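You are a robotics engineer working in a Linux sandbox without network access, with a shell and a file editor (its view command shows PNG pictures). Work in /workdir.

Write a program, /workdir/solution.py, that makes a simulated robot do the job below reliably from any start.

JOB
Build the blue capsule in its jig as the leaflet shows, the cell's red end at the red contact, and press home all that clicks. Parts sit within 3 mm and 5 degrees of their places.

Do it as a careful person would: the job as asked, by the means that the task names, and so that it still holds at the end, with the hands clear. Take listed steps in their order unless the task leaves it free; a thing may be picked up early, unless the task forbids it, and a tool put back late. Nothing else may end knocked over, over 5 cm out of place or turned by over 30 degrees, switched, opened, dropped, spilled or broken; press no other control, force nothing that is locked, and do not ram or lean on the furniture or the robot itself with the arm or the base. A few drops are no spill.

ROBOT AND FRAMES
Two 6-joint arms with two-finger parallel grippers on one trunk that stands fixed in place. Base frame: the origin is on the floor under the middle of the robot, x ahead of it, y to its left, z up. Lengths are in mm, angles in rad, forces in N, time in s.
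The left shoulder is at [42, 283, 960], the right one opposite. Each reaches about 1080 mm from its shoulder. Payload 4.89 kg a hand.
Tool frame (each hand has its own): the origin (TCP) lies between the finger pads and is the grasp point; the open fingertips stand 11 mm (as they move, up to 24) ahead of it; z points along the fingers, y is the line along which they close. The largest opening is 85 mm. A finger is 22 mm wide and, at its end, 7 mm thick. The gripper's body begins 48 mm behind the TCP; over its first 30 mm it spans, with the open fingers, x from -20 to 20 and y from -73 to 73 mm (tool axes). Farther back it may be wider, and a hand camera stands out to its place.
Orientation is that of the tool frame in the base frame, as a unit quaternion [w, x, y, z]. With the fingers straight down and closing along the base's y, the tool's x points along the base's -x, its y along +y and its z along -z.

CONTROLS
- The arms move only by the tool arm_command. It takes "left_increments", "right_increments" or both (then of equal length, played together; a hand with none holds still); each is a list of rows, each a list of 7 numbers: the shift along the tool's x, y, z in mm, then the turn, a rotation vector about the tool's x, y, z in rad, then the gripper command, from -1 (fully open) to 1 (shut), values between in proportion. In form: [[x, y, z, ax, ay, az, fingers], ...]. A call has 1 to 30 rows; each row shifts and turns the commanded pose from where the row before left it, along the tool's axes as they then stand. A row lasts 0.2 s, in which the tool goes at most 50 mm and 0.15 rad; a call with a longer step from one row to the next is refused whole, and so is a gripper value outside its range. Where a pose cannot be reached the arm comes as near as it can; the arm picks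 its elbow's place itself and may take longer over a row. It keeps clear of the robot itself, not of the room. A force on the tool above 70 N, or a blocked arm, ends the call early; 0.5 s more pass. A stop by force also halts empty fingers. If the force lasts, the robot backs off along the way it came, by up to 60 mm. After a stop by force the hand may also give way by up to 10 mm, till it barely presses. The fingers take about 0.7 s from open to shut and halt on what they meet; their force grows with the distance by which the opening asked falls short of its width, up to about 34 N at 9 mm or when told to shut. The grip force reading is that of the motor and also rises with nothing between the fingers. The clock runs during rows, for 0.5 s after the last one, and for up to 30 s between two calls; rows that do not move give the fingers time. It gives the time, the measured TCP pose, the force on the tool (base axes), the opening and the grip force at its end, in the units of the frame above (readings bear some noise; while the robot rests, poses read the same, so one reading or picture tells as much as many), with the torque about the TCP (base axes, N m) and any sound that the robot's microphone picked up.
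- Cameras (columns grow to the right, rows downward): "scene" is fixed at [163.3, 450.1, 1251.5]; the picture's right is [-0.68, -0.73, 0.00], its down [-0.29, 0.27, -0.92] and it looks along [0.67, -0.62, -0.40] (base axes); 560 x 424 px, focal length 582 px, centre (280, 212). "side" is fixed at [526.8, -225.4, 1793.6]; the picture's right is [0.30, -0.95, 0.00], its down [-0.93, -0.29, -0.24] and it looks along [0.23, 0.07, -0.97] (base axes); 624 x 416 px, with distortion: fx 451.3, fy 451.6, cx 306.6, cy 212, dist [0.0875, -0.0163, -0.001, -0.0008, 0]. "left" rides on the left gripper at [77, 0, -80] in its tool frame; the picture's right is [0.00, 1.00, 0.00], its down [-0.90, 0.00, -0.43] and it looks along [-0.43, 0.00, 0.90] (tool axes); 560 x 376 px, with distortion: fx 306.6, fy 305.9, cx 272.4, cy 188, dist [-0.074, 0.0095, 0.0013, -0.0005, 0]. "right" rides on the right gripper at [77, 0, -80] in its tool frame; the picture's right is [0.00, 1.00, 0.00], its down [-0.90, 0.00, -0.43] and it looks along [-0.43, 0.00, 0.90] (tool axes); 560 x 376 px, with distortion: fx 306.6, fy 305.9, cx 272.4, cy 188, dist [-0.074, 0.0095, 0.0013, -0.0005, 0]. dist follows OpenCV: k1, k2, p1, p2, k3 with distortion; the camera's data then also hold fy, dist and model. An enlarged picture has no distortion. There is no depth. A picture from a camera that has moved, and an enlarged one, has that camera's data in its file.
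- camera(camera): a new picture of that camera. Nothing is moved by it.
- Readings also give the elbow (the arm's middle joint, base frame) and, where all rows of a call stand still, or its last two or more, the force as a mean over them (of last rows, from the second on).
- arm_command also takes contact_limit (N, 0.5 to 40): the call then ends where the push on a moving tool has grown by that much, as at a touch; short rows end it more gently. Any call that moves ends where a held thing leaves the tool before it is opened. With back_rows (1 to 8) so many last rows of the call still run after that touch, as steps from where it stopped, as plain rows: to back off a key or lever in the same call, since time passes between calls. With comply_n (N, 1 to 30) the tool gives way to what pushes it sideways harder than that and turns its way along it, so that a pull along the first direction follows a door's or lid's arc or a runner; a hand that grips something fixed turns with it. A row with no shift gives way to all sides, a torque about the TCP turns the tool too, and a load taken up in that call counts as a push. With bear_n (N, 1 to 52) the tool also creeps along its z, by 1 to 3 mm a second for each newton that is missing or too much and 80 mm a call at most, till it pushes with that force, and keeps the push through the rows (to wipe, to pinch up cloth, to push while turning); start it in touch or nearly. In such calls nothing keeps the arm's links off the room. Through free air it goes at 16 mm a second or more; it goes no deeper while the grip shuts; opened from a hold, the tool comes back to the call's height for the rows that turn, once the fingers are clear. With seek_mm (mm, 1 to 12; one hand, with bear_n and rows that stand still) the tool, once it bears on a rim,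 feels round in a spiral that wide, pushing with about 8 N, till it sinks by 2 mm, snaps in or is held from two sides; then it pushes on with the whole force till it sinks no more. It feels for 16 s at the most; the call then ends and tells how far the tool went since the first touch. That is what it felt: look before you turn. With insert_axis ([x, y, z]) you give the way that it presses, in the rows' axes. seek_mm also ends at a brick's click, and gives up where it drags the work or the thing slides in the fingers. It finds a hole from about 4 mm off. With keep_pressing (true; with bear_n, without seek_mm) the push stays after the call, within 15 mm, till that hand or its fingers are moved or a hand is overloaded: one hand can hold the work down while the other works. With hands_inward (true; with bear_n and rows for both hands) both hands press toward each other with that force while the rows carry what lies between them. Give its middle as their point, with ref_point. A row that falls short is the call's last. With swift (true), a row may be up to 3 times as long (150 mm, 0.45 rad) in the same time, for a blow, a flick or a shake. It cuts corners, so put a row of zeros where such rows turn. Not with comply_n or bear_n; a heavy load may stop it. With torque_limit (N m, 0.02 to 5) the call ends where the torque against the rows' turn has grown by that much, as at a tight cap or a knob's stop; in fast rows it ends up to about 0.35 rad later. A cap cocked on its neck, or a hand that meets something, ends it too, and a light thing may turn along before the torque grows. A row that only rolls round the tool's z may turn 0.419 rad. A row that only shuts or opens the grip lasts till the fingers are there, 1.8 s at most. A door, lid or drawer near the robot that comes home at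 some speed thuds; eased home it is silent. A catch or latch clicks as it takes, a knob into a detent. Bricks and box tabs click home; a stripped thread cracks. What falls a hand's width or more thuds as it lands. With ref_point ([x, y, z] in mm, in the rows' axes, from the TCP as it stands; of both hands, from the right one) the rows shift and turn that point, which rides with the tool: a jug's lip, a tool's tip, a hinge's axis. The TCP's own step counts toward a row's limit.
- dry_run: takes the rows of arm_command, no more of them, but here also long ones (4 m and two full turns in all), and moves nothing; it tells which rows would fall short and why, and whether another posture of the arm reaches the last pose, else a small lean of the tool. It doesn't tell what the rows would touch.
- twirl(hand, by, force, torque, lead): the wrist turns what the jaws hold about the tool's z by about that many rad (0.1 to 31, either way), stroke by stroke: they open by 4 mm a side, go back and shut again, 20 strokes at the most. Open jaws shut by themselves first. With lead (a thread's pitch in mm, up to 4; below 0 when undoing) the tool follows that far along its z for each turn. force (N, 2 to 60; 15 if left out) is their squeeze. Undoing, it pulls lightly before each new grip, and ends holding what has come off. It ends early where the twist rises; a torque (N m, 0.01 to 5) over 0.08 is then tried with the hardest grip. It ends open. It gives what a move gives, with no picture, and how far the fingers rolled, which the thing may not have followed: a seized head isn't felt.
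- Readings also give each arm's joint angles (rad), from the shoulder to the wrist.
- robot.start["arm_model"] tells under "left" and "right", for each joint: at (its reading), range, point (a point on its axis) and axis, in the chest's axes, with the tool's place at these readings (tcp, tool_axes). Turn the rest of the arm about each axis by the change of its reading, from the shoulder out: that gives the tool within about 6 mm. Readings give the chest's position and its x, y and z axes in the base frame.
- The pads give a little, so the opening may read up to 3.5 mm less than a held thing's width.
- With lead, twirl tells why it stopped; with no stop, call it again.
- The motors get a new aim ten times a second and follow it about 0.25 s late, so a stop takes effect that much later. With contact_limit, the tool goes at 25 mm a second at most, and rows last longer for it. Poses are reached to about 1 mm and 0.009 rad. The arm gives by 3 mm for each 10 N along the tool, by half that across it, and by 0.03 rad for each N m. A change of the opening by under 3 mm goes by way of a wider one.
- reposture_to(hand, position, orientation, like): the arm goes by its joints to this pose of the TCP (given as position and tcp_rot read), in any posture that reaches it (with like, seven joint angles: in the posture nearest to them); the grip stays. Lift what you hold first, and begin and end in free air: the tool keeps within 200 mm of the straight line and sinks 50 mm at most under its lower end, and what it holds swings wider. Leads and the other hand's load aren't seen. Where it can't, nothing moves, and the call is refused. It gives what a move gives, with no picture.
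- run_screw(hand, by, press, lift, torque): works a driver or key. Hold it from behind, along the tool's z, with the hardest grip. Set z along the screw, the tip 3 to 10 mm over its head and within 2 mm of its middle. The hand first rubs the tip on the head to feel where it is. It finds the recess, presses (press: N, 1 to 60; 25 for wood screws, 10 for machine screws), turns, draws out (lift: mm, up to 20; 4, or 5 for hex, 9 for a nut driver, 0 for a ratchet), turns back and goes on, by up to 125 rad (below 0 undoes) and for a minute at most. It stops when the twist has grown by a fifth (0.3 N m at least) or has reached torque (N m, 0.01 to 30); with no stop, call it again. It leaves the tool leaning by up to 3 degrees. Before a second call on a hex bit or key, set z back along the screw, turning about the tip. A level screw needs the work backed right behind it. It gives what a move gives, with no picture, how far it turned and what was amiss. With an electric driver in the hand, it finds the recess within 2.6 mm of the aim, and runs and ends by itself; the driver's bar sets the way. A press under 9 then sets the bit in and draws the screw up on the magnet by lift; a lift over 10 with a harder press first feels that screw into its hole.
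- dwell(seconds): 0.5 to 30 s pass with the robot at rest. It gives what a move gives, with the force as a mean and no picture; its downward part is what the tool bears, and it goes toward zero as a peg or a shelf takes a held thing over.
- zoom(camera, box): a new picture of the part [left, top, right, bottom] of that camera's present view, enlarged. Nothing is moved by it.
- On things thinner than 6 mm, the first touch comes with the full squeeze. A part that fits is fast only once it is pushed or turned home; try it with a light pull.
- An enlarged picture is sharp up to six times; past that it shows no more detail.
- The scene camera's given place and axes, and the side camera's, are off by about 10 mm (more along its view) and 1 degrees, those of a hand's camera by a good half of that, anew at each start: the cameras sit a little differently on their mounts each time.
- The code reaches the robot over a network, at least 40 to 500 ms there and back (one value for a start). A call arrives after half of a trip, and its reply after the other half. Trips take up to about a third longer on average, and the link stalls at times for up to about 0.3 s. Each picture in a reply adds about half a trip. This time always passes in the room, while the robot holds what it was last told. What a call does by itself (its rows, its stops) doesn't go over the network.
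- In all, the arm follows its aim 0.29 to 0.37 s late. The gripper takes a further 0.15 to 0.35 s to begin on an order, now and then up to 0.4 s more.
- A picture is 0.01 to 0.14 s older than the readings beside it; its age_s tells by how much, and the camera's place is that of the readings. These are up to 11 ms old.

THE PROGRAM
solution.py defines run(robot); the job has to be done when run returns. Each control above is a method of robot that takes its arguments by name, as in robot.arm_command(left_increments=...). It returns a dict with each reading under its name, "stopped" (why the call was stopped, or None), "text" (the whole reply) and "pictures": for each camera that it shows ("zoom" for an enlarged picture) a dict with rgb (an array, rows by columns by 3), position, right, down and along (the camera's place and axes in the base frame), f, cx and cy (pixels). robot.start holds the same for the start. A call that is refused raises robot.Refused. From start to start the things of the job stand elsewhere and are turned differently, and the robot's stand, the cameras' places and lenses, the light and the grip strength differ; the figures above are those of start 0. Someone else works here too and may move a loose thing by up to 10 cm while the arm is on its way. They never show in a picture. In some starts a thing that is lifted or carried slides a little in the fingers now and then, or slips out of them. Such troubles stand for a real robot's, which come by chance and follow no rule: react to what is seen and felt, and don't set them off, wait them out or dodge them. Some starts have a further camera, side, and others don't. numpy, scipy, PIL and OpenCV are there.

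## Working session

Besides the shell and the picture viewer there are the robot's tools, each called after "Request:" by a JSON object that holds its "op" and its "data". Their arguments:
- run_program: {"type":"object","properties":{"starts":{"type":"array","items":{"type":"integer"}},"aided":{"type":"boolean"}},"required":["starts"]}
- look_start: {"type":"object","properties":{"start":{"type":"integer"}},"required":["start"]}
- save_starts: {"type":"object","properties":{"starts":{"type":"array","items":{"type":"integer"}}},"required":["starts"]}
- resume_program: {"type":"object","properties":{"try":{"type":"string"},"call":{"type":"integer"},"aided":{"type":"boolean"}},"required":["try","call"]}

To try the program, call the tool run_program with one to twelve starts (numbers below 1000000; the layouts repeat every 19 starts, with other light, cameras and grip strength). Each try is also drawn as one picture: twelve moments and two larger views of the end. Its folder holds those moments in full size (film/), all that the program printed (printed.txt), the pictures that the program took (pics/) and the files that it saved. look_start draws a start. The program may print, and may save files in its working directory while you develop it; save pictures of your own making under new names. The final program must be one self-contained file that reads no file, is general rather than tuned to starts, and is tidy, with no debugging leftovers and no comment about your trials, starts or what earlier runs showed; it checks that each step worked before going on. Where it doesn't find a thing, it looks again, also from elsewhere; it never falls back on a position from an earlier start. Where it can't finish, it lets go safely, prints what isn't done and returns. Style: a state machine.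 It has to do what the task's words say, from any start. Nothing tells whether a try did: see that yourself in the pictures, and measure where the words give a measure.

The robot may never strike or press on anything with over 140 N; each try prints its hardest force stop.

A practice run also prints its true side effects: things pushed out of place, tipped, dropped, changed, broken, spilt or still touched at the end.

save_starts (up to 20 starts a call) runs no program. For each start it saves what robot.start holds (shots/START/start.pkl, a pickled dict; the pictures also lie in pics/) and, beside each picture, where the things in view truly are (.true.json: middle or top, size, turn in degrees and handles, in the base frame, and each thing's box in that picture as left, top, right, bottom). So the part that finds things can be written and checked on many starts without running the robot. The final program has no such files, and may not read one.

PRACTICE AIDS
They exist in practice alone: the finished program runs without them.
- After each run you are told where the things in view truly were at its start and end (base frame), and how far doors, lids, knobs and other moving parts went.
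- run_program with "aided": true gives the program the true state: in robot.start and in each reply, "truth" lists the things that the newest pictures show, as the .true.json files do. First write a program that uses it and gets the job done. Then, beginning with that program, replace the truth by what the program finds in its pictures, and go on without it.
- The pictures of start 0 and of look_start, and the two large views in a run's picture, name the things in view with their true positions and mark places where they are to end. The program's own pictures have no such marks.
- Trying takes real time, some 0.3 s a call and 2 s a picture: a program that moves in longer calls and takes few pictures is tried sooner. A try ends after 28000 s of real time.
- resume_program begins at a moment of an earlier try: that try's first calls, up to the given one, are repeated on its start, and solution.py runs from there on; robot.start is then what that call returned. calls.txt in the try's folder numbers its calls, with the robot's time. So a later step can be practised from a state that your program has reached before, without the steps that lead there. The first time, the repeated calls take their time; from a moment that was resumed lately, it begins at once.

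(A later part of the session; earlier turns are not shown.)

```bash
cd /workdir; ls runs | tail -30; ls src dev; wc -l src/*; grep -h RIGHTED runs/035_start19[12]/log.txt
```

```text
033_start177
033_start178
033_start179
033_start180
033_start181
033_start182
034_start175
034_start176
034_start177
034_start183
034_start184
034_start185
034_start186
034_start187
034_start188
034_start189
034_start190
034_start191
035_start176
035_start191
035_start192
035_start193
035_start194
035_start195
035_start196
035_start197
035_start198
035_start199
035_start200
035_start201
dev:
ba.py
base.py
build.sh
cal.pkl
cal_all.py
clean_v1.py
collect1.py
collect2.py
collect3.py
drops.py
dt.py
e1.py
e10.py
e11.py
e12.py
e13.py
e14.py
e15.py
e16.py
e17.py
e18.py
e19.py
e2.py
e20.py
e21.py
e3.py
e4.py
e5.py
e6.py
e7.py
e8.py
e9.py
final.sh
fit_parts.py
fit_shell.py
full.py
grip_ortho.py
harness.py
ins.py
lg.sh
lib.py
m.png
m2.png
mem.txt
mont.py
ortho.py
paints.py
poses.pkl
res.sh
src_v1
sub.py
sv.sh
t1.py
t10.py
t11.py
t12.py
t13.py
t14.py
t15.py
t16.py
t17.py
t18.py
t19.py
t2.py
t20.py
t21.py
t22.py
t23.py
t24.py
t25.py
t26.py
t27.py
t28.py
t29.py
t3.py
t30.py
t31.py
t32.py
t33.py
t34.py
t35.py
t36.py
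t37.py
t38.py
t4.py
t5.py
t6.py
t7.py
t8.py
t9.py
tickets
truth.py
x1.py
x2.py
x3.py
x4.py
x5.py

src:
10_geometry.py
20_shapes.py
25_models.py
27_gripper.py
28_kinds.py
30_vision.py
35_recognise.py
40_arm.py
45_bench.py
50_hand.py
55_scout.py
60_grasping.py
65_handling.py
68_steps.py
70_job.py
   114 src/10_geometry.py
   166 src/20_shapes.py
   100 src/25_models.py
    64 src/27_gripper.py
   144 src/28_kinds.py
   340 src/30_vision.py
    65 src/35_recognise.py
   178 src/40_arm.py
    70 src/45_bench.py
   123 src/50_hand.py
   198 src/55_scout.py
    99 src/60_grasping.py
   170 src/65_handling.py
    18 src/68_steps.py
   526 src/70_job.py
  2375 total
[106] RIGHTED after 0
[123] RIGHTED after 1
[157] RIGHTED after 2
[174] RIGHTED after 1
[191] RIGHTED after 1
[244] RIGHTED after 3
[307] RIGHTED after 2
[324] RIGHTED after 1
[341] RIGHTED after 1
[394] RIGHTED after 3
[411] RIGHTED after 1
[445] RIGHTED after 2
[498] RIGHTED after 3
[103] RIGHTED after 0
[142] RIGHTED after 2
[193] RIGHTED after 3
[264] RIGHTED after 4
[301] RIGHTED after 2
[356] RIGHTED after 3
[408] RIGHTED after 3
[426] RIGHTED after 1
[498] RIGHTED after 3
```

```bash
cd /workdir; tail -80 runs/035_start197/log.txt | cut -c1-260
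```

```text
[677]   took 14.10 13.92
[677] STATE begin_fitting 9 cpu 99 clock 1282.60
[677] STATE carry 9 cpu 99 clock 1282.60
[679] STATE align 9 cpu 99 clock 1290.00
[681]     in hand 0.85 (([ 0.2 , -0.42, -0.12]), (0.0618417291065316))
[684]     in hand 0.84 (([-0.16, -0.36, -0.07]), (0.003408479534374364))
[685] STATE insert 9 cpu 100 clock 1294.90
[689]       creep [808.23 -21.95   1.29] [-0.3  0.9  0. ]
[690]       creep [808.33 -22.15   0.49] [0.3 0.  2.9]
[691]       creep [808.43 -21.85  -1.01] [0.4 0.5 1.2]
[691] STATE push_home 9 cpu 100 clock 1304.00
[692]    reply {'contact_limit': 6} stopped in row 9 (right hand)
[692]     lower 6 [-0.26 -0.49  4.79] F [0.3 0.1 1. ]
[693]    reply {'contact_limit': 15.0} heard: snap
[693]     lower 15.00 [-0.01 -0.48  0.1 ] F [-1.1  0.4 14. ]
[695] STATE tick_off 9 cpu 100 clock 1314.20
[695] STATE next_step 10 cpu 100 clock 1314.20
[695] STATE locate 10 cpu 100 clock 1314.20
[702]   located push pin [ 926.1 -248.1  740.5] yaw 2.2 tilt 0.7 0.88 moved [-0.24  0.11 -0.15]
[702] STATE choose_grasp 10 cpu 100 clock 1327.70
[702]   plan 4.61 best 4.33 right w 13.92 tilt 0.70 tip [-0.   0.  16.4] 
[702] STATE pick 10 cpu 100 clock 1327.70
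[704]   hover support 0.98
[709]   took 14.10 13.92
[709] STATE begin_fitting 10 cpu 100 clock 1341.40
[709] STATE carry 10 cpu 100 clock 1341.40
[711] STATE align 10 cpu 101 clock 1349.40
[713]     in hand 0.82 (([-0.4 , -0.33, -0.21]), (0.012101833063544499))
[714] STATE insert 10 cpu 101 clock 1351.70
[718]       creep [ 808.97 -169.64    1.46] [ 0.7 -0.2  0.5]
[719]       creep [ 808.17 -170.34   -0.14] [1.2 0.7 0.7]
[719] STATE push_home 10 cpu 101 clock 1359.30
[720]    reply {'contact_limit': 6} stopped in row 9 (right hand)
[720]     lower 6 [ 0.15 -0.38  5.26] F [ 0.2  0.  -1. ]
[721]    reply {'contact_limit': 15.0} heard: snap / stopped in row 11 (right hand)
[721]     lower 15.00 [ 0.35 -0.28 -0.04] F [ 0.4 -0.7  0.5]
[723] STATE tick_off 10 cpu 101 clock 1368.70
[723] STATE next_step 11 cpu 101 clock 1368.70
[723] STATE locate 11 cpu 101 clock 1368.70
[730]   located rubber bung [ 810.  -400.6  740.1] yaw 34.6 tilt 0.5 0.96 moved [-0.14  0.31 -0.37]
[730] STATE choose_grasp 11 cpu 101 clock 1382.40
[730]   plan 4.94 best 4.31 right w 18.94 tilt 0.46 tip [ 5.2 -3.   8.4] 
[730] STATE pick 11 cpu 102 clock 1382.40
[732]   hover support 0.94
[737]   took 18.60 18.94
[737] STATE begin_fitting 11 cpu 102 clock 1396.60
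[737] STATE carry 11 cpu 102 clock 1396.60
[738] DROP rubber bung 12 16 [ 2.98 -1.09 72.65]
[739] TROUBLE test drop
[739] STATE recover 11 cpu 102 clock 1402.70
[740] STATE look_again 11 cpu 102 clock 1403.90
[746]   located rubber bung [ 810.8 -126.4  794.6] yaw -46.6 tilt 0.3 0.79 moved [ -0.98 -29.46  -6.26]
[746] STATE choose_grasp 11 cpu 103 clock 1412.20
[746]   plan 4.31 best 4.31 right w 18.94 tilt 0.32 tip [-0.   0.   8.4] 
[746] STATE pick 11 cpu 103 clock 1412.20
[748]   hover support 0.91
[753]   took 19.30 18.94
[753] STATE begin_fitting 11 cpu 103 clock 1425.60
[753] STATE carry 11 cpu 103 clock 1425.60
[755] STATE align 11 cpu 103 clock 1432.10
[757]       searched 0.24 (([-0.59, -1.2 , -5.45]), (1.1014598975256253))
[757]     in hand 0.66 (([-0.38, -0.23, -1.45]), (0.022934519294367205))
[758] STATE insert 11 cpu 104 clock 1434.60
[762]       creep [808.54 -96.43   1.33] [0.7 0.  0.4]
[763]       creep [810.04 -96.53   0.43] [0.1 0.3 0.7]
[764]       creep [810.54 -95.53  -1.77] [ 0.5 -0.5  0.6]
[764] STATE push_home 11 cpu 104 clock 1443.80
[765]     lower 14 [1.73 0.07 0.5 ] F [ 2.   0.8 13.7]
[766]    reply {'contact_limit': 15.0} stopped in row 9 (right hand)
[766]     lower 15.00 [ 1.78 -0.    0.5 ] F [1.4 0.9 2.7]
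[767]     lower 25 [ 1.3  -0.83  0.5 ] F [-3.3  0.9 24.4]
[769] STATE press_home 11 cpu 104 clock 1458.30
[771]    reply {'contact_limit': 31} stopped in row 14 (right hand)
[771]     press 31 4.74 F [-1.9 -0.4  2.5]
[772] STATE check 11 cpu 104 clock 1465.70
[774]   seated? 0.81 (([ 1.91, -0.12,  0.02]), (0.0024942386400874485)) True
[774] STATE tick_off 11 cpu 104 clock 1465.70
[774] STATE next_step 12 cpu 104 clock 1465.70
[774] STATE finish 12 cpu 104 clock 1465.70
[776] END 12
```

```bash
cd /workdir; cat src/70_job.py
```

```text
# ----------------------------------------------------------------------------- the job

MOST_TROUBLES, MOST_SEARCHES, MOST_FERRIES = 10, 8, 8  # in one step
MOST_STATES = 500  # in the whole job
HOVER_HEIGHT = 20.0
ANY_YAW, CROSSWISE = around(16), around(16)[3:6]
ON_SIDE = spin(direction(around(4)) * np.pi / 2)
NUDGES = np.r_[np.zeros((1, 3)), 0.9 * direction(around(4)), 1.5 * direction(around(4) + np.pi / 4)]


class Job:
    """The state machine. Each state is a method that gives the state to go on with."""

    def __init__(self, robot):
        self.bench = Bench()
        self.mishaps = Trouble, robot.Refused, ValueError, IndexError, cv2.error  # the last three: unusable pictures
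        self.hands = self.right, self.left = [Fitter(robot, name, self.bench) for name in ("right", "left")]
        self.right.other, self.left.other = self.left, self.right
        self.overviews = {}
        self.shell = None
        self.scans = 0
        self.done = [None] * len(STEPS)  # for each step, the part that it has put in its place
        self.part = self.plan = self.hand = None
        self.begin_step()

    def begin_step(self):
        self.troubles = self.searches = self.ferries = 0
        self.clicked = self.dropped = False
        self.misses = []  # places where the part was expected but not found

    def look_round(self):
        """Finds the table's colour, the leaflet and, roughly, the lower shell in its jig."""
        bench = self.bench
        middle = np.r_[WORK_AREA.mean(0), bench.level] + 55
        for hand in self.hands:
            hand.park()
        for hand in self.hands[::-1]:
            hand.other.park()
            views = self.overviews[hand] = []
            for eye in np.array([[470, -330, 1200], [470, -130, 1200]]) * hand.mirror:
                camera = pose(eye, axes_from(Z, middle - eye) @ CAMERA_AIMS[0])
                hand.travel(camera @ inverse(CAMERA_MOUNT), FULL_OPENING)
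                views.append(hand.look(middle, 620))
            hand.camera.table_colour = table_colour(views, bench.level)
            for view in views:
                view.gauge_exposure()
        self.place_leaflet()
        bench.screen(views, middle, np.inf)
        shells = [recognise(LOWER_SHELL, views, view.on_level(pixel, bench.level + 25), 30, -np.inf)
                  for view in views for pixel in blobs(view, "blue", 4000, 30000, bench.level)]
        for shell in shells:
            shell.grade = min(shell.grade, fitted(JIG, views, shell.at).grade + 0.25)
        if not shells or best_of(shells).grade < 0.35:
            raise Trouble("the jig is not in sight")
        self.shell = Thing(LOWER_SHELL, best_of(shells).at)
        return self.calibrate

    def place_leaflet(self):
        points = np.concatenate([stereo_points(*views) for views in self.overviews.values()])
        self.bench.leaflet = leaflet_shape(points, self.bench.level)

    def calibrate(self):
        """Fits each camera's seat on its hand, and the shell's pose, to views from all round."""
        bench, shell = self.bench, self.shell
        for hand in self.hands:
            bench.things = [shell, Thing(JIG, shell.at)]
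            hand.other.park()
            views, readings = [], []
            for roll, distance in ((0, 210), (1.2, 300), (2.4, 220), (2.4, 400), (0, 280), (-1.2, 220),
                                   (-2.4, 300), (-2.4, 200), (0, 380)):
                hand.go_and_see(shell.middle, [distance, distance + 90], lambda tools, sights: (
                    np.abs(hand.angles(tools)[3] - roll) + sameness(sights, views, shell.middle)))
                views.append(hand.look(shell.middle, 190))
                readings.append(hand.at)
            cameras = [hand.camera]
            at, _ = refine(SHELL_HULL, views, shell.at, (28, 22, 17, 13, 10, 7, 5, 3), cameras=cameras)
            at = best_of(fitted(LOWER_SHELL, views, at @ half_turn, (3, 2, 1, 0.7), cameras=cameras)
                         for half_turn in spin(around(2)[:, None] * Z)).at
            at, support = refine(LOWER_SHELL.shape, views, at, (2, 1, 0.7, 0.5, 0.3, 0.3), cameras=cameras)
            if support < 0.55:
                hand.camera.error = pose()
                raise Trouble(f"the {hand.name} camera could not be calibrated")
            if hand is self.right:
                shell.at = pose(at[:3, 3], swing(at[:3, 2], Z) @ at[:3, :3])
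                bench.level = at[2, 3] + JIG.shape.corners[:, 2].min()
            hand.camera.offset += shell.middle - apply(at, LOWER_SHELL.shape.middle)
            hand.match_readings(views, readings)
            log('  calibrated', support, hand.bias - hand.camera.offset, hand.camera.offset, hand.camera.error[:3, 3], np.mean([v.tool[:3,3]-a[:3,3] for v,a in zip(views,readings)],0))
        self.place_leaflet()
        return self.survey

    def panoramas(self, area, lanes):
        """Views from above of overlapping strips of an area, one along each lane; from other places each time."""
        views = []
        for y in lanes:
            strip = np.c_[area[:, 0], np.clip([y - 225, y + 225], *area[:, 1])]
            middle = np.r_[strip.mean(0), self.bench.level + 10]
            hand = self.nearest_hand(middle)
            hand.other.park()
            wanted = direction(2.4 * self.scans, 0.4 * (self.scans > 0))
            hand.go_and_see(middle, [470, 410], lambda tools, sights: (
                2 * angle_between(sights, wanted) - np.abs(tools[:, 0, 1])
                + 3 * sameness(sights, views, middle, 0.4)), CAMERA_AIMS[:1])
            views.append(Panorama(hand, strip, self.bench.level))
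        self.scans += 1
        keep('pan', self, views)
        return views

    def nearest_hand(self, place):
        return min(self.hands, key=lambda hand: length(place - hand.base))

    def survey(self):
        """Finds the loose parts and the blocks all over the table."""
        bench = self.bench
        views = self.panoramas(WORK_AREA, np.linspace(WORK_AREA[1, 1] - 100, WORK_AREA[0, 1] + 100, 6))
        bench.things = bench.things[:2] + self.built
        self.take_stock(views)
        bench.extend_table()
        bench.unseen = 42.0
        return self.next_step

    def take_stock(self, views):
        """Adds to the known things those that are lacking and that the views show."""
        kinds = BLOCKS[::-1] + sorted(PARTS, key=lambda kind: -kind.shape.radius)
        for _ in range(3):
            forgotten = []
            for kind in kinds:
                wanted = (max(sum(step.kind is kind for step in STEPS), 1)
                          - sum(thing.kind is kind for thing in self.bench.things))
                barred = self.misses if kind is self.step.kind and self.searches % 3 else []
                for thing in sightings(self.bench, views, kind, wanted, barred) if wanted > 0 else []:
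                    self.bench.things.append(thing)
                    forgotten += self.forget_mistaken(thing)
            kinds = forgotten
        log('  stock', '; '.join(f'{t.kind.name} {t.middle.round()} {t.grade:.2f}' for t in self.bench.things[2:] if t not in self.built))

    def forget_mistaken(self, thing):
        """Forgets the loose parts that were thought to lie where this thing is. Gives their kinds."""
        mistaken = [other for other in self.bench.things if other is not thing and other.kind in PARTS
                    and other not in self.built and thing.kind in PARTS and overlap(thing, other)]
        self.bench.things = [other for other in self.bench.things if other not in mistaken]
        log('    forgot', [(t.kind.name, t.middle, t.grade) for t in mistaken], 'for', thing.kind.name, thing.middle, thing.grade) if mistaken else None
        return [other.kind for other in mistaken]

    @property
    def built(self):
        return [part for part in self.done if part]

    @property
    def step(self):
        return STEPS[self.done.index(None)]

    @property
    def base(self):
        return next(thing for thing in [self.shell] + self.built if thing.kind is self.step.base)

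    @property
    def seat(self):
        return self.base.at @ self.step.seat

    def seated(self, at, height=2.0):
        """Whether the part, at this pose, is in its seat or no higher than this above it."""
        kind = self.step.kind
        shift, twist = kind.offset(at, kind.nearest(self.seat, at, by_sight=True))
        tilt = angle_between(at[:3, 2], kind.nearest(self.seat, at)[:3, 2])
        return length(shift[:2]) < 2.2 and -2 < shift[2] < height and tilt < 0.05 + 0.02 * height and twist < 0.3

    def next_step(self):
        if all(self.done):
            return self.finish
        loose = [thing for thing in self.bench.things if thing.kind is self.step.kind and thing not in self.built]
        if not loose:
            return self.search
        self.part = min(loose, key=lambda thing: thing.middle @ self.base.at[:3, 0])
        return self.locate

    def search(self):
        """Looks for a missing part: round where it should have been, all over the table, and in the shell."""
        self.searches += 1
        if self.searches > MOST_SEARCHES:
            return self.give_up
        if not self.misses or self.searches % 2 == 0:
            return self.survey
        if self.searches % 4 == 3 and self.dropped:
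            return self.search_shell
        middle = np.clip(self.misses[-1][:2], WORK_AREA[0] + 170, WORK_AREA[1] - 170)
        self.take_stock(self.panoramas(middle + [[-190], [190]], middle[[1, 1]]))
        return self.next_step

    def search_shell(self):
        places = apply(self.shell.at, np.array([[x, 0, RIM_Z] for x in (-60, 0, 60)]))
        self.part = best_of(self.close_look(place, 35) for place in places)
        self.bench.things.append(self.part)
        return self.locate

    def over_shell(self, place, margin):
        return (np.abs(apply(inverse(self.shell.at), place)) < SHELL_HULL.corners.max(0) + margin)[:2].all()

    def close_look(self, place, doubt):
        """The best fit of the step's part within about doubt mm of a place."""
        bench, kind = self.bench, self.step.kind
        hand = self.hand = self.nearest_hand(place)
        hand.other.park()
        radius = kind.shape.radius + doubt
        views = bench.screen(hand.inspect(place, radius), place, radius, but=[self.part])
        for view in views:
            view.lights = SHADY if self.over_shell(place, doubt) else PLAIN
        seen = recognise(kind, views, place, doubt, bench.level, bench.terrain(but=[self.part]))
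        log('  located', kind.name, pstr(seen.at), seen.grade, 'moved', seen.middle - place)
        shots('loc', views, [(kind.shape, seen.at)]); keep('loc', self, views)
        return seen

    def locate(self, doubt=14):
        """Sees how the part lies. The longer it has been sought, the poorer a likeness will do."""
        part, step = self.part, self.step
        seen = self.close_look(part.middle, doubt)
        enough = 0.58 - self.searches * (0.06 if self.over_shell(seen.middle, 5) else 0.025)
        if seen.grade < 0.35 or seen.grade < enough and not self.seated(seen.at):
            self.bench.things.remove(part)
            self.misses.append(part.middle)
            return self.search
        part.at, part.grade = seen.at, seen.grade
        self.forget_mistaken(part)
        if step.press_points and not self.clicked and self.seated(part.at, 4.8):
            return self.press_home
        return self.tick_off if self.seated(part.at) else self.choose_grasp

    def choose_grasp(self):
        """Plans to fit the part at once, or first to put it down where and how it is easier to take."""
        part, kind = self.part, self.part.kind
        if self.ferries > MOST_FERRIES:
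            return self.give_up
        plan = functools.partial(plan_carry, self.hands, self.bench.terrain(but=[part]))
        starts, seats = part.at @ kind.symmetries, shifted(self.seat, -Z) @ kind.symmetries

        def ferry(starts, ways_up, grasps, gaps=(0,), yaws=ANY_YAW):
            """Where the fingers would meet the table first, the part is let go with one of these gaps under it."""
            for goals in self.resting_places(ways_up, yaws):
                plans = [plan(starts, shifted(goals, gap * Z), grasps) for gap in gaps]
                best = plans[np.argmin([each.cost + 0.4 * gap for each, gap in zip(plans, gaps)])]
                if best.hand:
                    return best
            return NO_PLAN

        self.plan = plan(starts, seats, kind.grasps)._replace(goal=None)
        at_best = plan(next(self.resting_places(kind.rest), starts), seats, kind.grasps)
        if self.plan.cost >= at_best.cost + 2 + 3 * self.ferries:
            upright = ferry(starts, kind.rest, kind.grasps)
            self.plan = upright if upright.cost < self.plan.cost + 1 else self.plan
        tilt, any_grasps = kind.tilt(part.at), kind.grasps + kind.odd_grasps
        if not self.plan.hand and 1.1 < tilt < 2 and kind in (BEEPER, BUNG):
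            self.plan = ferry(starts, kind.rest, kind.grasps, (2, 4, 6))
        if not self.plan.hand and tilt > 2:
            self.plan = ferry(starts, ON_SIDE @ kind.rest, any_grasps, (0, 5, 10, 15))
        if not self.plan.hand:
            self.plan = ferry(starts[:1], pose(axes=part.at[:3, :3]), list(kind.rough_grasps(part.at)), yaws=CROSSWISE)
        if not self.plan.hand:
            return self.draw_near
        log('  plan', self.plan.cost, 'best', at_best.cost, self.plan.hand.name, 'w', self.plan.width, 'tilt', np.degrees(angle_between(self.plan.pick[:3,2],-Z)), 'tip', apply(inverse(part.at)@self.plan.pick, Z*tip_length(self.plan.width)), '' if self.plan.goal is None else 'FERRY '+pstr(self.plan.goal))
        return self.pick

    def resting_places(self, ways_up, yaws=ANY_YAW):
        """Where the part may be put down; elsewhere once that has been done a few times."""
        first = self.ferries // 3 % 3
        return itertools.islice(resting_places(self.bench, self.hands, self.part, ways_up, yaws), first, first + 3)

    def draw_near(self):
        """Slides a part that can't be gripped where it lies."""
        hand = self.nearest_hand(self.part.middle)
        hand.other.park()
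        self.ferries += 1
        hand.rake(self.part)
        return self.look_again

    def pick(self):
        """Goes over the part, makes sure that it is still there, and takes it."""
        part, plan = self.part, self.plan
        hand = self.hand = plan.hand
        hand.other.park()
        hand.travel(shifted(plan.pick, hand.clear_of(part, plan.pick)), plan.width + PICK_PLAY)
        radius = part.kind.shape.radius
        view, = self.bench.screen([hand.look(part.middle, 2 * radius + 25, SHADY)], part.middle, radius, [part])
        support = anchor(view, part.kind.shape, part.at)
        log('  hover support', support)
        if support < 0.35:
            raise Trouble(f"the {part.kind.name} is no longer where it was")
        hand.take(part, plan)
        log('  took', hand.opening, plan.width)
        if plan.goal is not None:
            return self.set_down
        return self.begin_fitting

    def begin_fitting(self):
        return self.find_legs if self.part.kind is BEEPER else self.carry

    def set_down(self):
        hand, goal = self.hand, self.plan.goal
        hand.other.park()
        hand.travel(hand.tool_for(shifted(goal, 12 * Z)))
        self.ferries += 1
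        hand.lower(goal, 3, 1.5)
        hand.release(PICK_PLAY)
        return self.locate if self.part.kind is self.step.kind else self.next_step

    def put_aside(self):
        """Puts down a part that can't be fitted as it is held."""
        hand, kind = self.hand, self.part.kind
        for ways_up in (kind.rest, ON_SIDE @ kind.rest, pose(axes=hand.load_at[:3, :3])):
            for goals in self.resting_places(ways_up):
                goal = hand.handiest(goals)
                if goal is not None:
                    self.plan = self.plan._replace(goal=goal)
                    return self.set_down
        raise Trouble(f"there is no place to put down the {kind.name}")

    def find_legs(self):
        """The beeper's legs hide under it, so it is turned round before the other camera."""
        hand, shape = self.hand, BEEPER.shape
        place = self.shell.middle - [40, np.copysign(170, self.shell.middle[1]), 0]  # beside the jig, far from the edge
        rolls = np.clip(hand.angles(hand.aim)[3], -1, 1) + np.array([-0.8, 0, 0.8])
        tools = hand.compose(place, *np.broadcast_arrays(-0.2, 0.9, rolls))
        spins, brightness = spin(around(120)[:, None] * Z / 2), []
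        for tool in shifted(tools, (FLYING_HEIGHT - hand.headroom(tools, [hand.opening]).min()) * Z):
            hand.travel(tool)
            middle = apply(hand.load_at, shape.middle)
            if not brightness or not hand.other.faces(middle):
                hand.other.go_and_see(middle, [230, 300, 380], lambda tools, sights: (
                    3 * np.abs(angle_between(sights, hand.load_at[:3, 2]) - 2.2)))
            views = [each.look(middle, 45) for each in (hand, hand.other)]
            hand.gauge_load(views)
            anchor(views[1], shape, hand.load_at)
            roots = views[1].pixels(apply(hand.load_at @ spins, LEG_ROOTS))
            brightness.append(views[1].tones(views[1].colours(roots))[..., 0].mean(1))
            log('    legs', ndimage.gaussian_filter1d(brightness[-1], 4, mode="wrap").argmax()*1.5, brightness[-1][::6].round(1)); keep('legs', self, views)
        brightness = ndimage.gaussian_filter1d(np.mean(brightness, 0), 4, mode="wrap")
        log('    legs', brightness.argmax()*1.5, np.ptp(brightness)); shots('legs', views, [(BEEPER.shape, hand.load_at @ spins[brightness.argmax()])])
        if np.ptp(brightness) < 0.3:
            raise Trouble("the beeper's legs are not in sight")
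        hand.load.at = hand.load.at @ spins[brightness.argmax()]
        return self.carry

    def hover(self):
        """The tool pose that holds the part a little above its seat, turned the handiest way."""
        hand, kind = self.hand, self.part.kind
        goal = hand.handiest(np.r_[[kind.nearest(self.seat, hand.load_at)], self.seat @ kind.symmetries])
        return None if goal is None else hand.tool_for(shifted(goal, (self.step.depth + HOVER_HEIGHT) * Z))

    def carry(self):
        """Brings the part over its seat, and the other hand's camera beside it."""
        hand, shape, hover = self.hand, self.part.kind.shape, self.hover()
        if hover is None:
            return self.put_aside
        hand.other.park()
        hand.travel(hover)
        distance, askew = max(210, 2.4 * shape.radius), 0.7 if shape.radius > 30 else 0.15
        hand.other.go_and_see(
            apply(hand.load_at, shape.middle) - 8 * Z, [distance, distance + 70, distance + 160],
            lambda tools, sights: (2 * np.abs(angle_between(sights, Z) - 1.1)
                                   + 3 * (np.abs(sights @ hand.at[:3, 1]) - askew) ** 2))
        return self.align

    def align(self):
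        """Measures with both cameras how the part is held against its base, and sets it right."""
        hand, base, shape = self.hand, self.base, self.part.kind.shape
        for _ in range(3):
            middle = apply(hand.load_at, shape.middle)
            views = [each.look(middle - 10 * Z, 1.6 * shape.radius + 55, SHADY) for each in (hand, hand.other)]
            keep('hand', self, views)
            for view in self.bench.screen(views, middle, 60, but=[base]):
                view.screens = np.r_[view.screens, apply(hand.load_at, shape.triangles)]
            if base.kind is BOARD:
                self.gauge_board(views)
            for view in views:
                anchor(view, base.kind.shape, base.at)
            hand.gauge_load(self.bench.screen(views, middle, shape.radius))
            shots('hand', views, [(shape, hand.load_at), (base.kind.shape, base.at)])
            hover = self.hover()
            if hover is None:
                return self.put_aside
            change = inverse(hand.aim) @ hover
            shift, twist = length(change[:3, 3]), length(rotvec(change[:3, :3]))
            if twist > 0.2:
                return self.carry
            hand.move(hover, step=10)
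            if shift < 3 and twist < 0.06:
                return self.plug if base.kind is BOARD else self.insert
        raise Trouble(f"the {self.part.kind.name} does not lie still in the fingers")

    def gauge_board(self, views):
        """The board has some play on its pegs. If it has left them, its step is to be done again."""
        board = self.base
        at, support = refine(BOARD.shape, views, board.at, (1.5, 1, 0.7, 0.4), (0.5, 0.5, 0.1, 0.002, 0.002, 0.02))
        log('    board', support, BOARD.offset(at, board.at))
        if support < 0.45:
            self.done[self.done.index(board)] = None
            raise Trouble("the logger board is not seen on its pegs")
        board.at = at

    def descend(self, shift):
        """Lowers the part to this far from its seat. Gives its pose in the seat."""
        hand = self.hand
        goal = self.part.kind.nearest(self.seat, hand.load_at)
        hand.clicked = False
        if not hand.approach(hand.tool_for(goal)[:3, 3] + shift, 4):
            raise Trouble(f"the {self.part.kind.name} met something over its seat")
        return goal

    def insert(self):
        """Feels the part into its guides with a light touch, a little to one side if it misses them."""
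        hand, step = self.hand, self.step
        for nudge in NUDGES:
            goal = self.descend(nudge + (step.depth + 1.5) * Z)
            if hand.creep(goal[2, 3] + step.depth - 1.8, step.touch):
                return self.push_home
            hand.move(hand.tool_for(shifted(goal, (step.depth + 7) * Z)), step=2)
        raise Trouble(f"the {step.kind.name} does not enter its guides")

    def plug(self):
        """Works a module's legs into their socket without drawing back, which would lift the board."""
        hand, step = self.hand, self.step
        goal = self.descend((step.depth + 2.7) * Z)
        hand.lower(goal, step.touch, 0.8)
        for _ in range(3):
            if not hand.clicked and hand.load_at[2, 3] > goal[2, 3] + step.depth - 1.8:
                hand.seek(12, 3)
        if hand.load_at[2, 3] > goal[2, 3] + step.depth - 1.5:
            raise Trouble(f"the {step.kind.name} does not enter its socket")
        return self.push_home

    def push_home(self):
        """Pushes the part down, harder by degrees, till it sits and has clicked if it should."""
        hand, step = self.hand, self.step
        goal = step.kind.nearest(self.seat, hand.load_at)
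        height = hand.load_at[2, 3] - goal[2, 3]
        for force in (step.touch, 0.6 * step.force, step.force):
            if height > 0.9 or step.press_points and not hand.clicked:
                height = hand.lower(goal, force, 1 + height / 25)
        if height > (2.5 if step.press_points else 1.5):
            raise Trouble(f"the {step.kind.name} sticks {height:.0f} mm above its seat")
        self.clicked = hand.clicked
        hand.release()
        return self.tick_off if self.clicked else self.press_home if step.press_points else self.check

    def press_home(self):
        part = self.part
        for along in self.step.press_points:
            point = part.middle + along * self.shell.at[:3, 0]
            point[2] = self.bench.terrain().heights(point, 4)
            self.hand.press(point, self.step.force + 6)
        self.clicked = True
        return self.check

    def check(self):
        """Sees from both cameras whether the part sits in its seat."""
        part, radius = self.part, self.part.kind.shape.radius
        views = [hand.look(part.middle, 1.6 * radius + 45, SHADY) for hand in self.hands if hand.faces(part.middle)]
        seen = fitted(part.kind, self.bench.screen(views, part.middle, radius, but=[part]), part.at, (3, 2, 1.2, 0.7, 0.4))
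        log('  seated?', seen.grade, part.kind.offset(seen.at, self.seat), self.seated(seen.at))
        shots('seat', views, [(part.kind.shape, seen.at)]); keep('seat', self, views)
        if seen.grade < 0.3 or not self.seated(seen.at):
            raise Trouble(f"the {part.kind.name} is not seen in its seat")
        part.at = seen.at
        return self.tick_off

    def tick_off(self):
        self.part.at, self.part.grade = self.seat, 1.0
        self.done[self.done.index(None)] = self.part
        self.begin_step()
        return self.next_step

    def recover(self):
        """Gets the hands clear after a trouble, and takes up the step from what is then the case."""
        for hand in self.hands:
            hand.back_off()
            if hand.load and not hand.holds():
                part, hand.load.at, hand.load = hand.load, hand.load_at, None
                part.at = shifted(part.at, (self.bench.terrain().heights(part.middle, 0) + 8 - part.middle[2]) * Z)
                self.bench.things.append(part)
                self.dropped = True
                return self.look_again if part.kind is self.step.kind else self.next_step
            if hand.load:
                due = hand.load.kind is self.step.kind and self.plan.goal is None
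                return self.begin_fitting if due and self.troubles % 3 else self.put_aside
        return self.next_step

    def look_again(self):
        """Looks for a part that has fallen or slid, round where it should have come to rest."""
        return self.locate(doubt=35)

    def give_up(self):
        """Says what is left to do, and puts down what is still in a hand."""
        print("Not done:", ", ".join(step.kind.name for step, part in zip(STEPS, self.done) if not part))
        for hand in self.hands:
            with contextlib.suppress(*self.mishaps):
                hand.back_off()
                if hand.holds():
                    self.put_aside()
                    self.set_down()
        return self.finish

    def finish(self):
        for hand in self.hands:
            try:
                hand.park()
            except self.mishaps as trouble:
                print(f"finish: {trouble}")

    def advance(self, state):
        """Carries out a state. Gives the next one, also after a trouble."""
        try:
            return state()
        except self.mishaps as trouble:
            print(f"{state.__name__}: {trouble}")
            log('TROUBLE', trouble if isinstance(trouble, Trouble) else traceback.format_exc())
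        self.troubles += 1
        if self.troubles > MOST_TROUBLES:
            return self.give_up
        return self.look_round if state in (self.look_round, self.calibrate) else self.recover


def run(robot):
    job = Job(robot)
    state, count = job.look_round, 0
    while state:
        count += 1
        state = job.advance(job.give_up if count == MOST_STATES else state)
```

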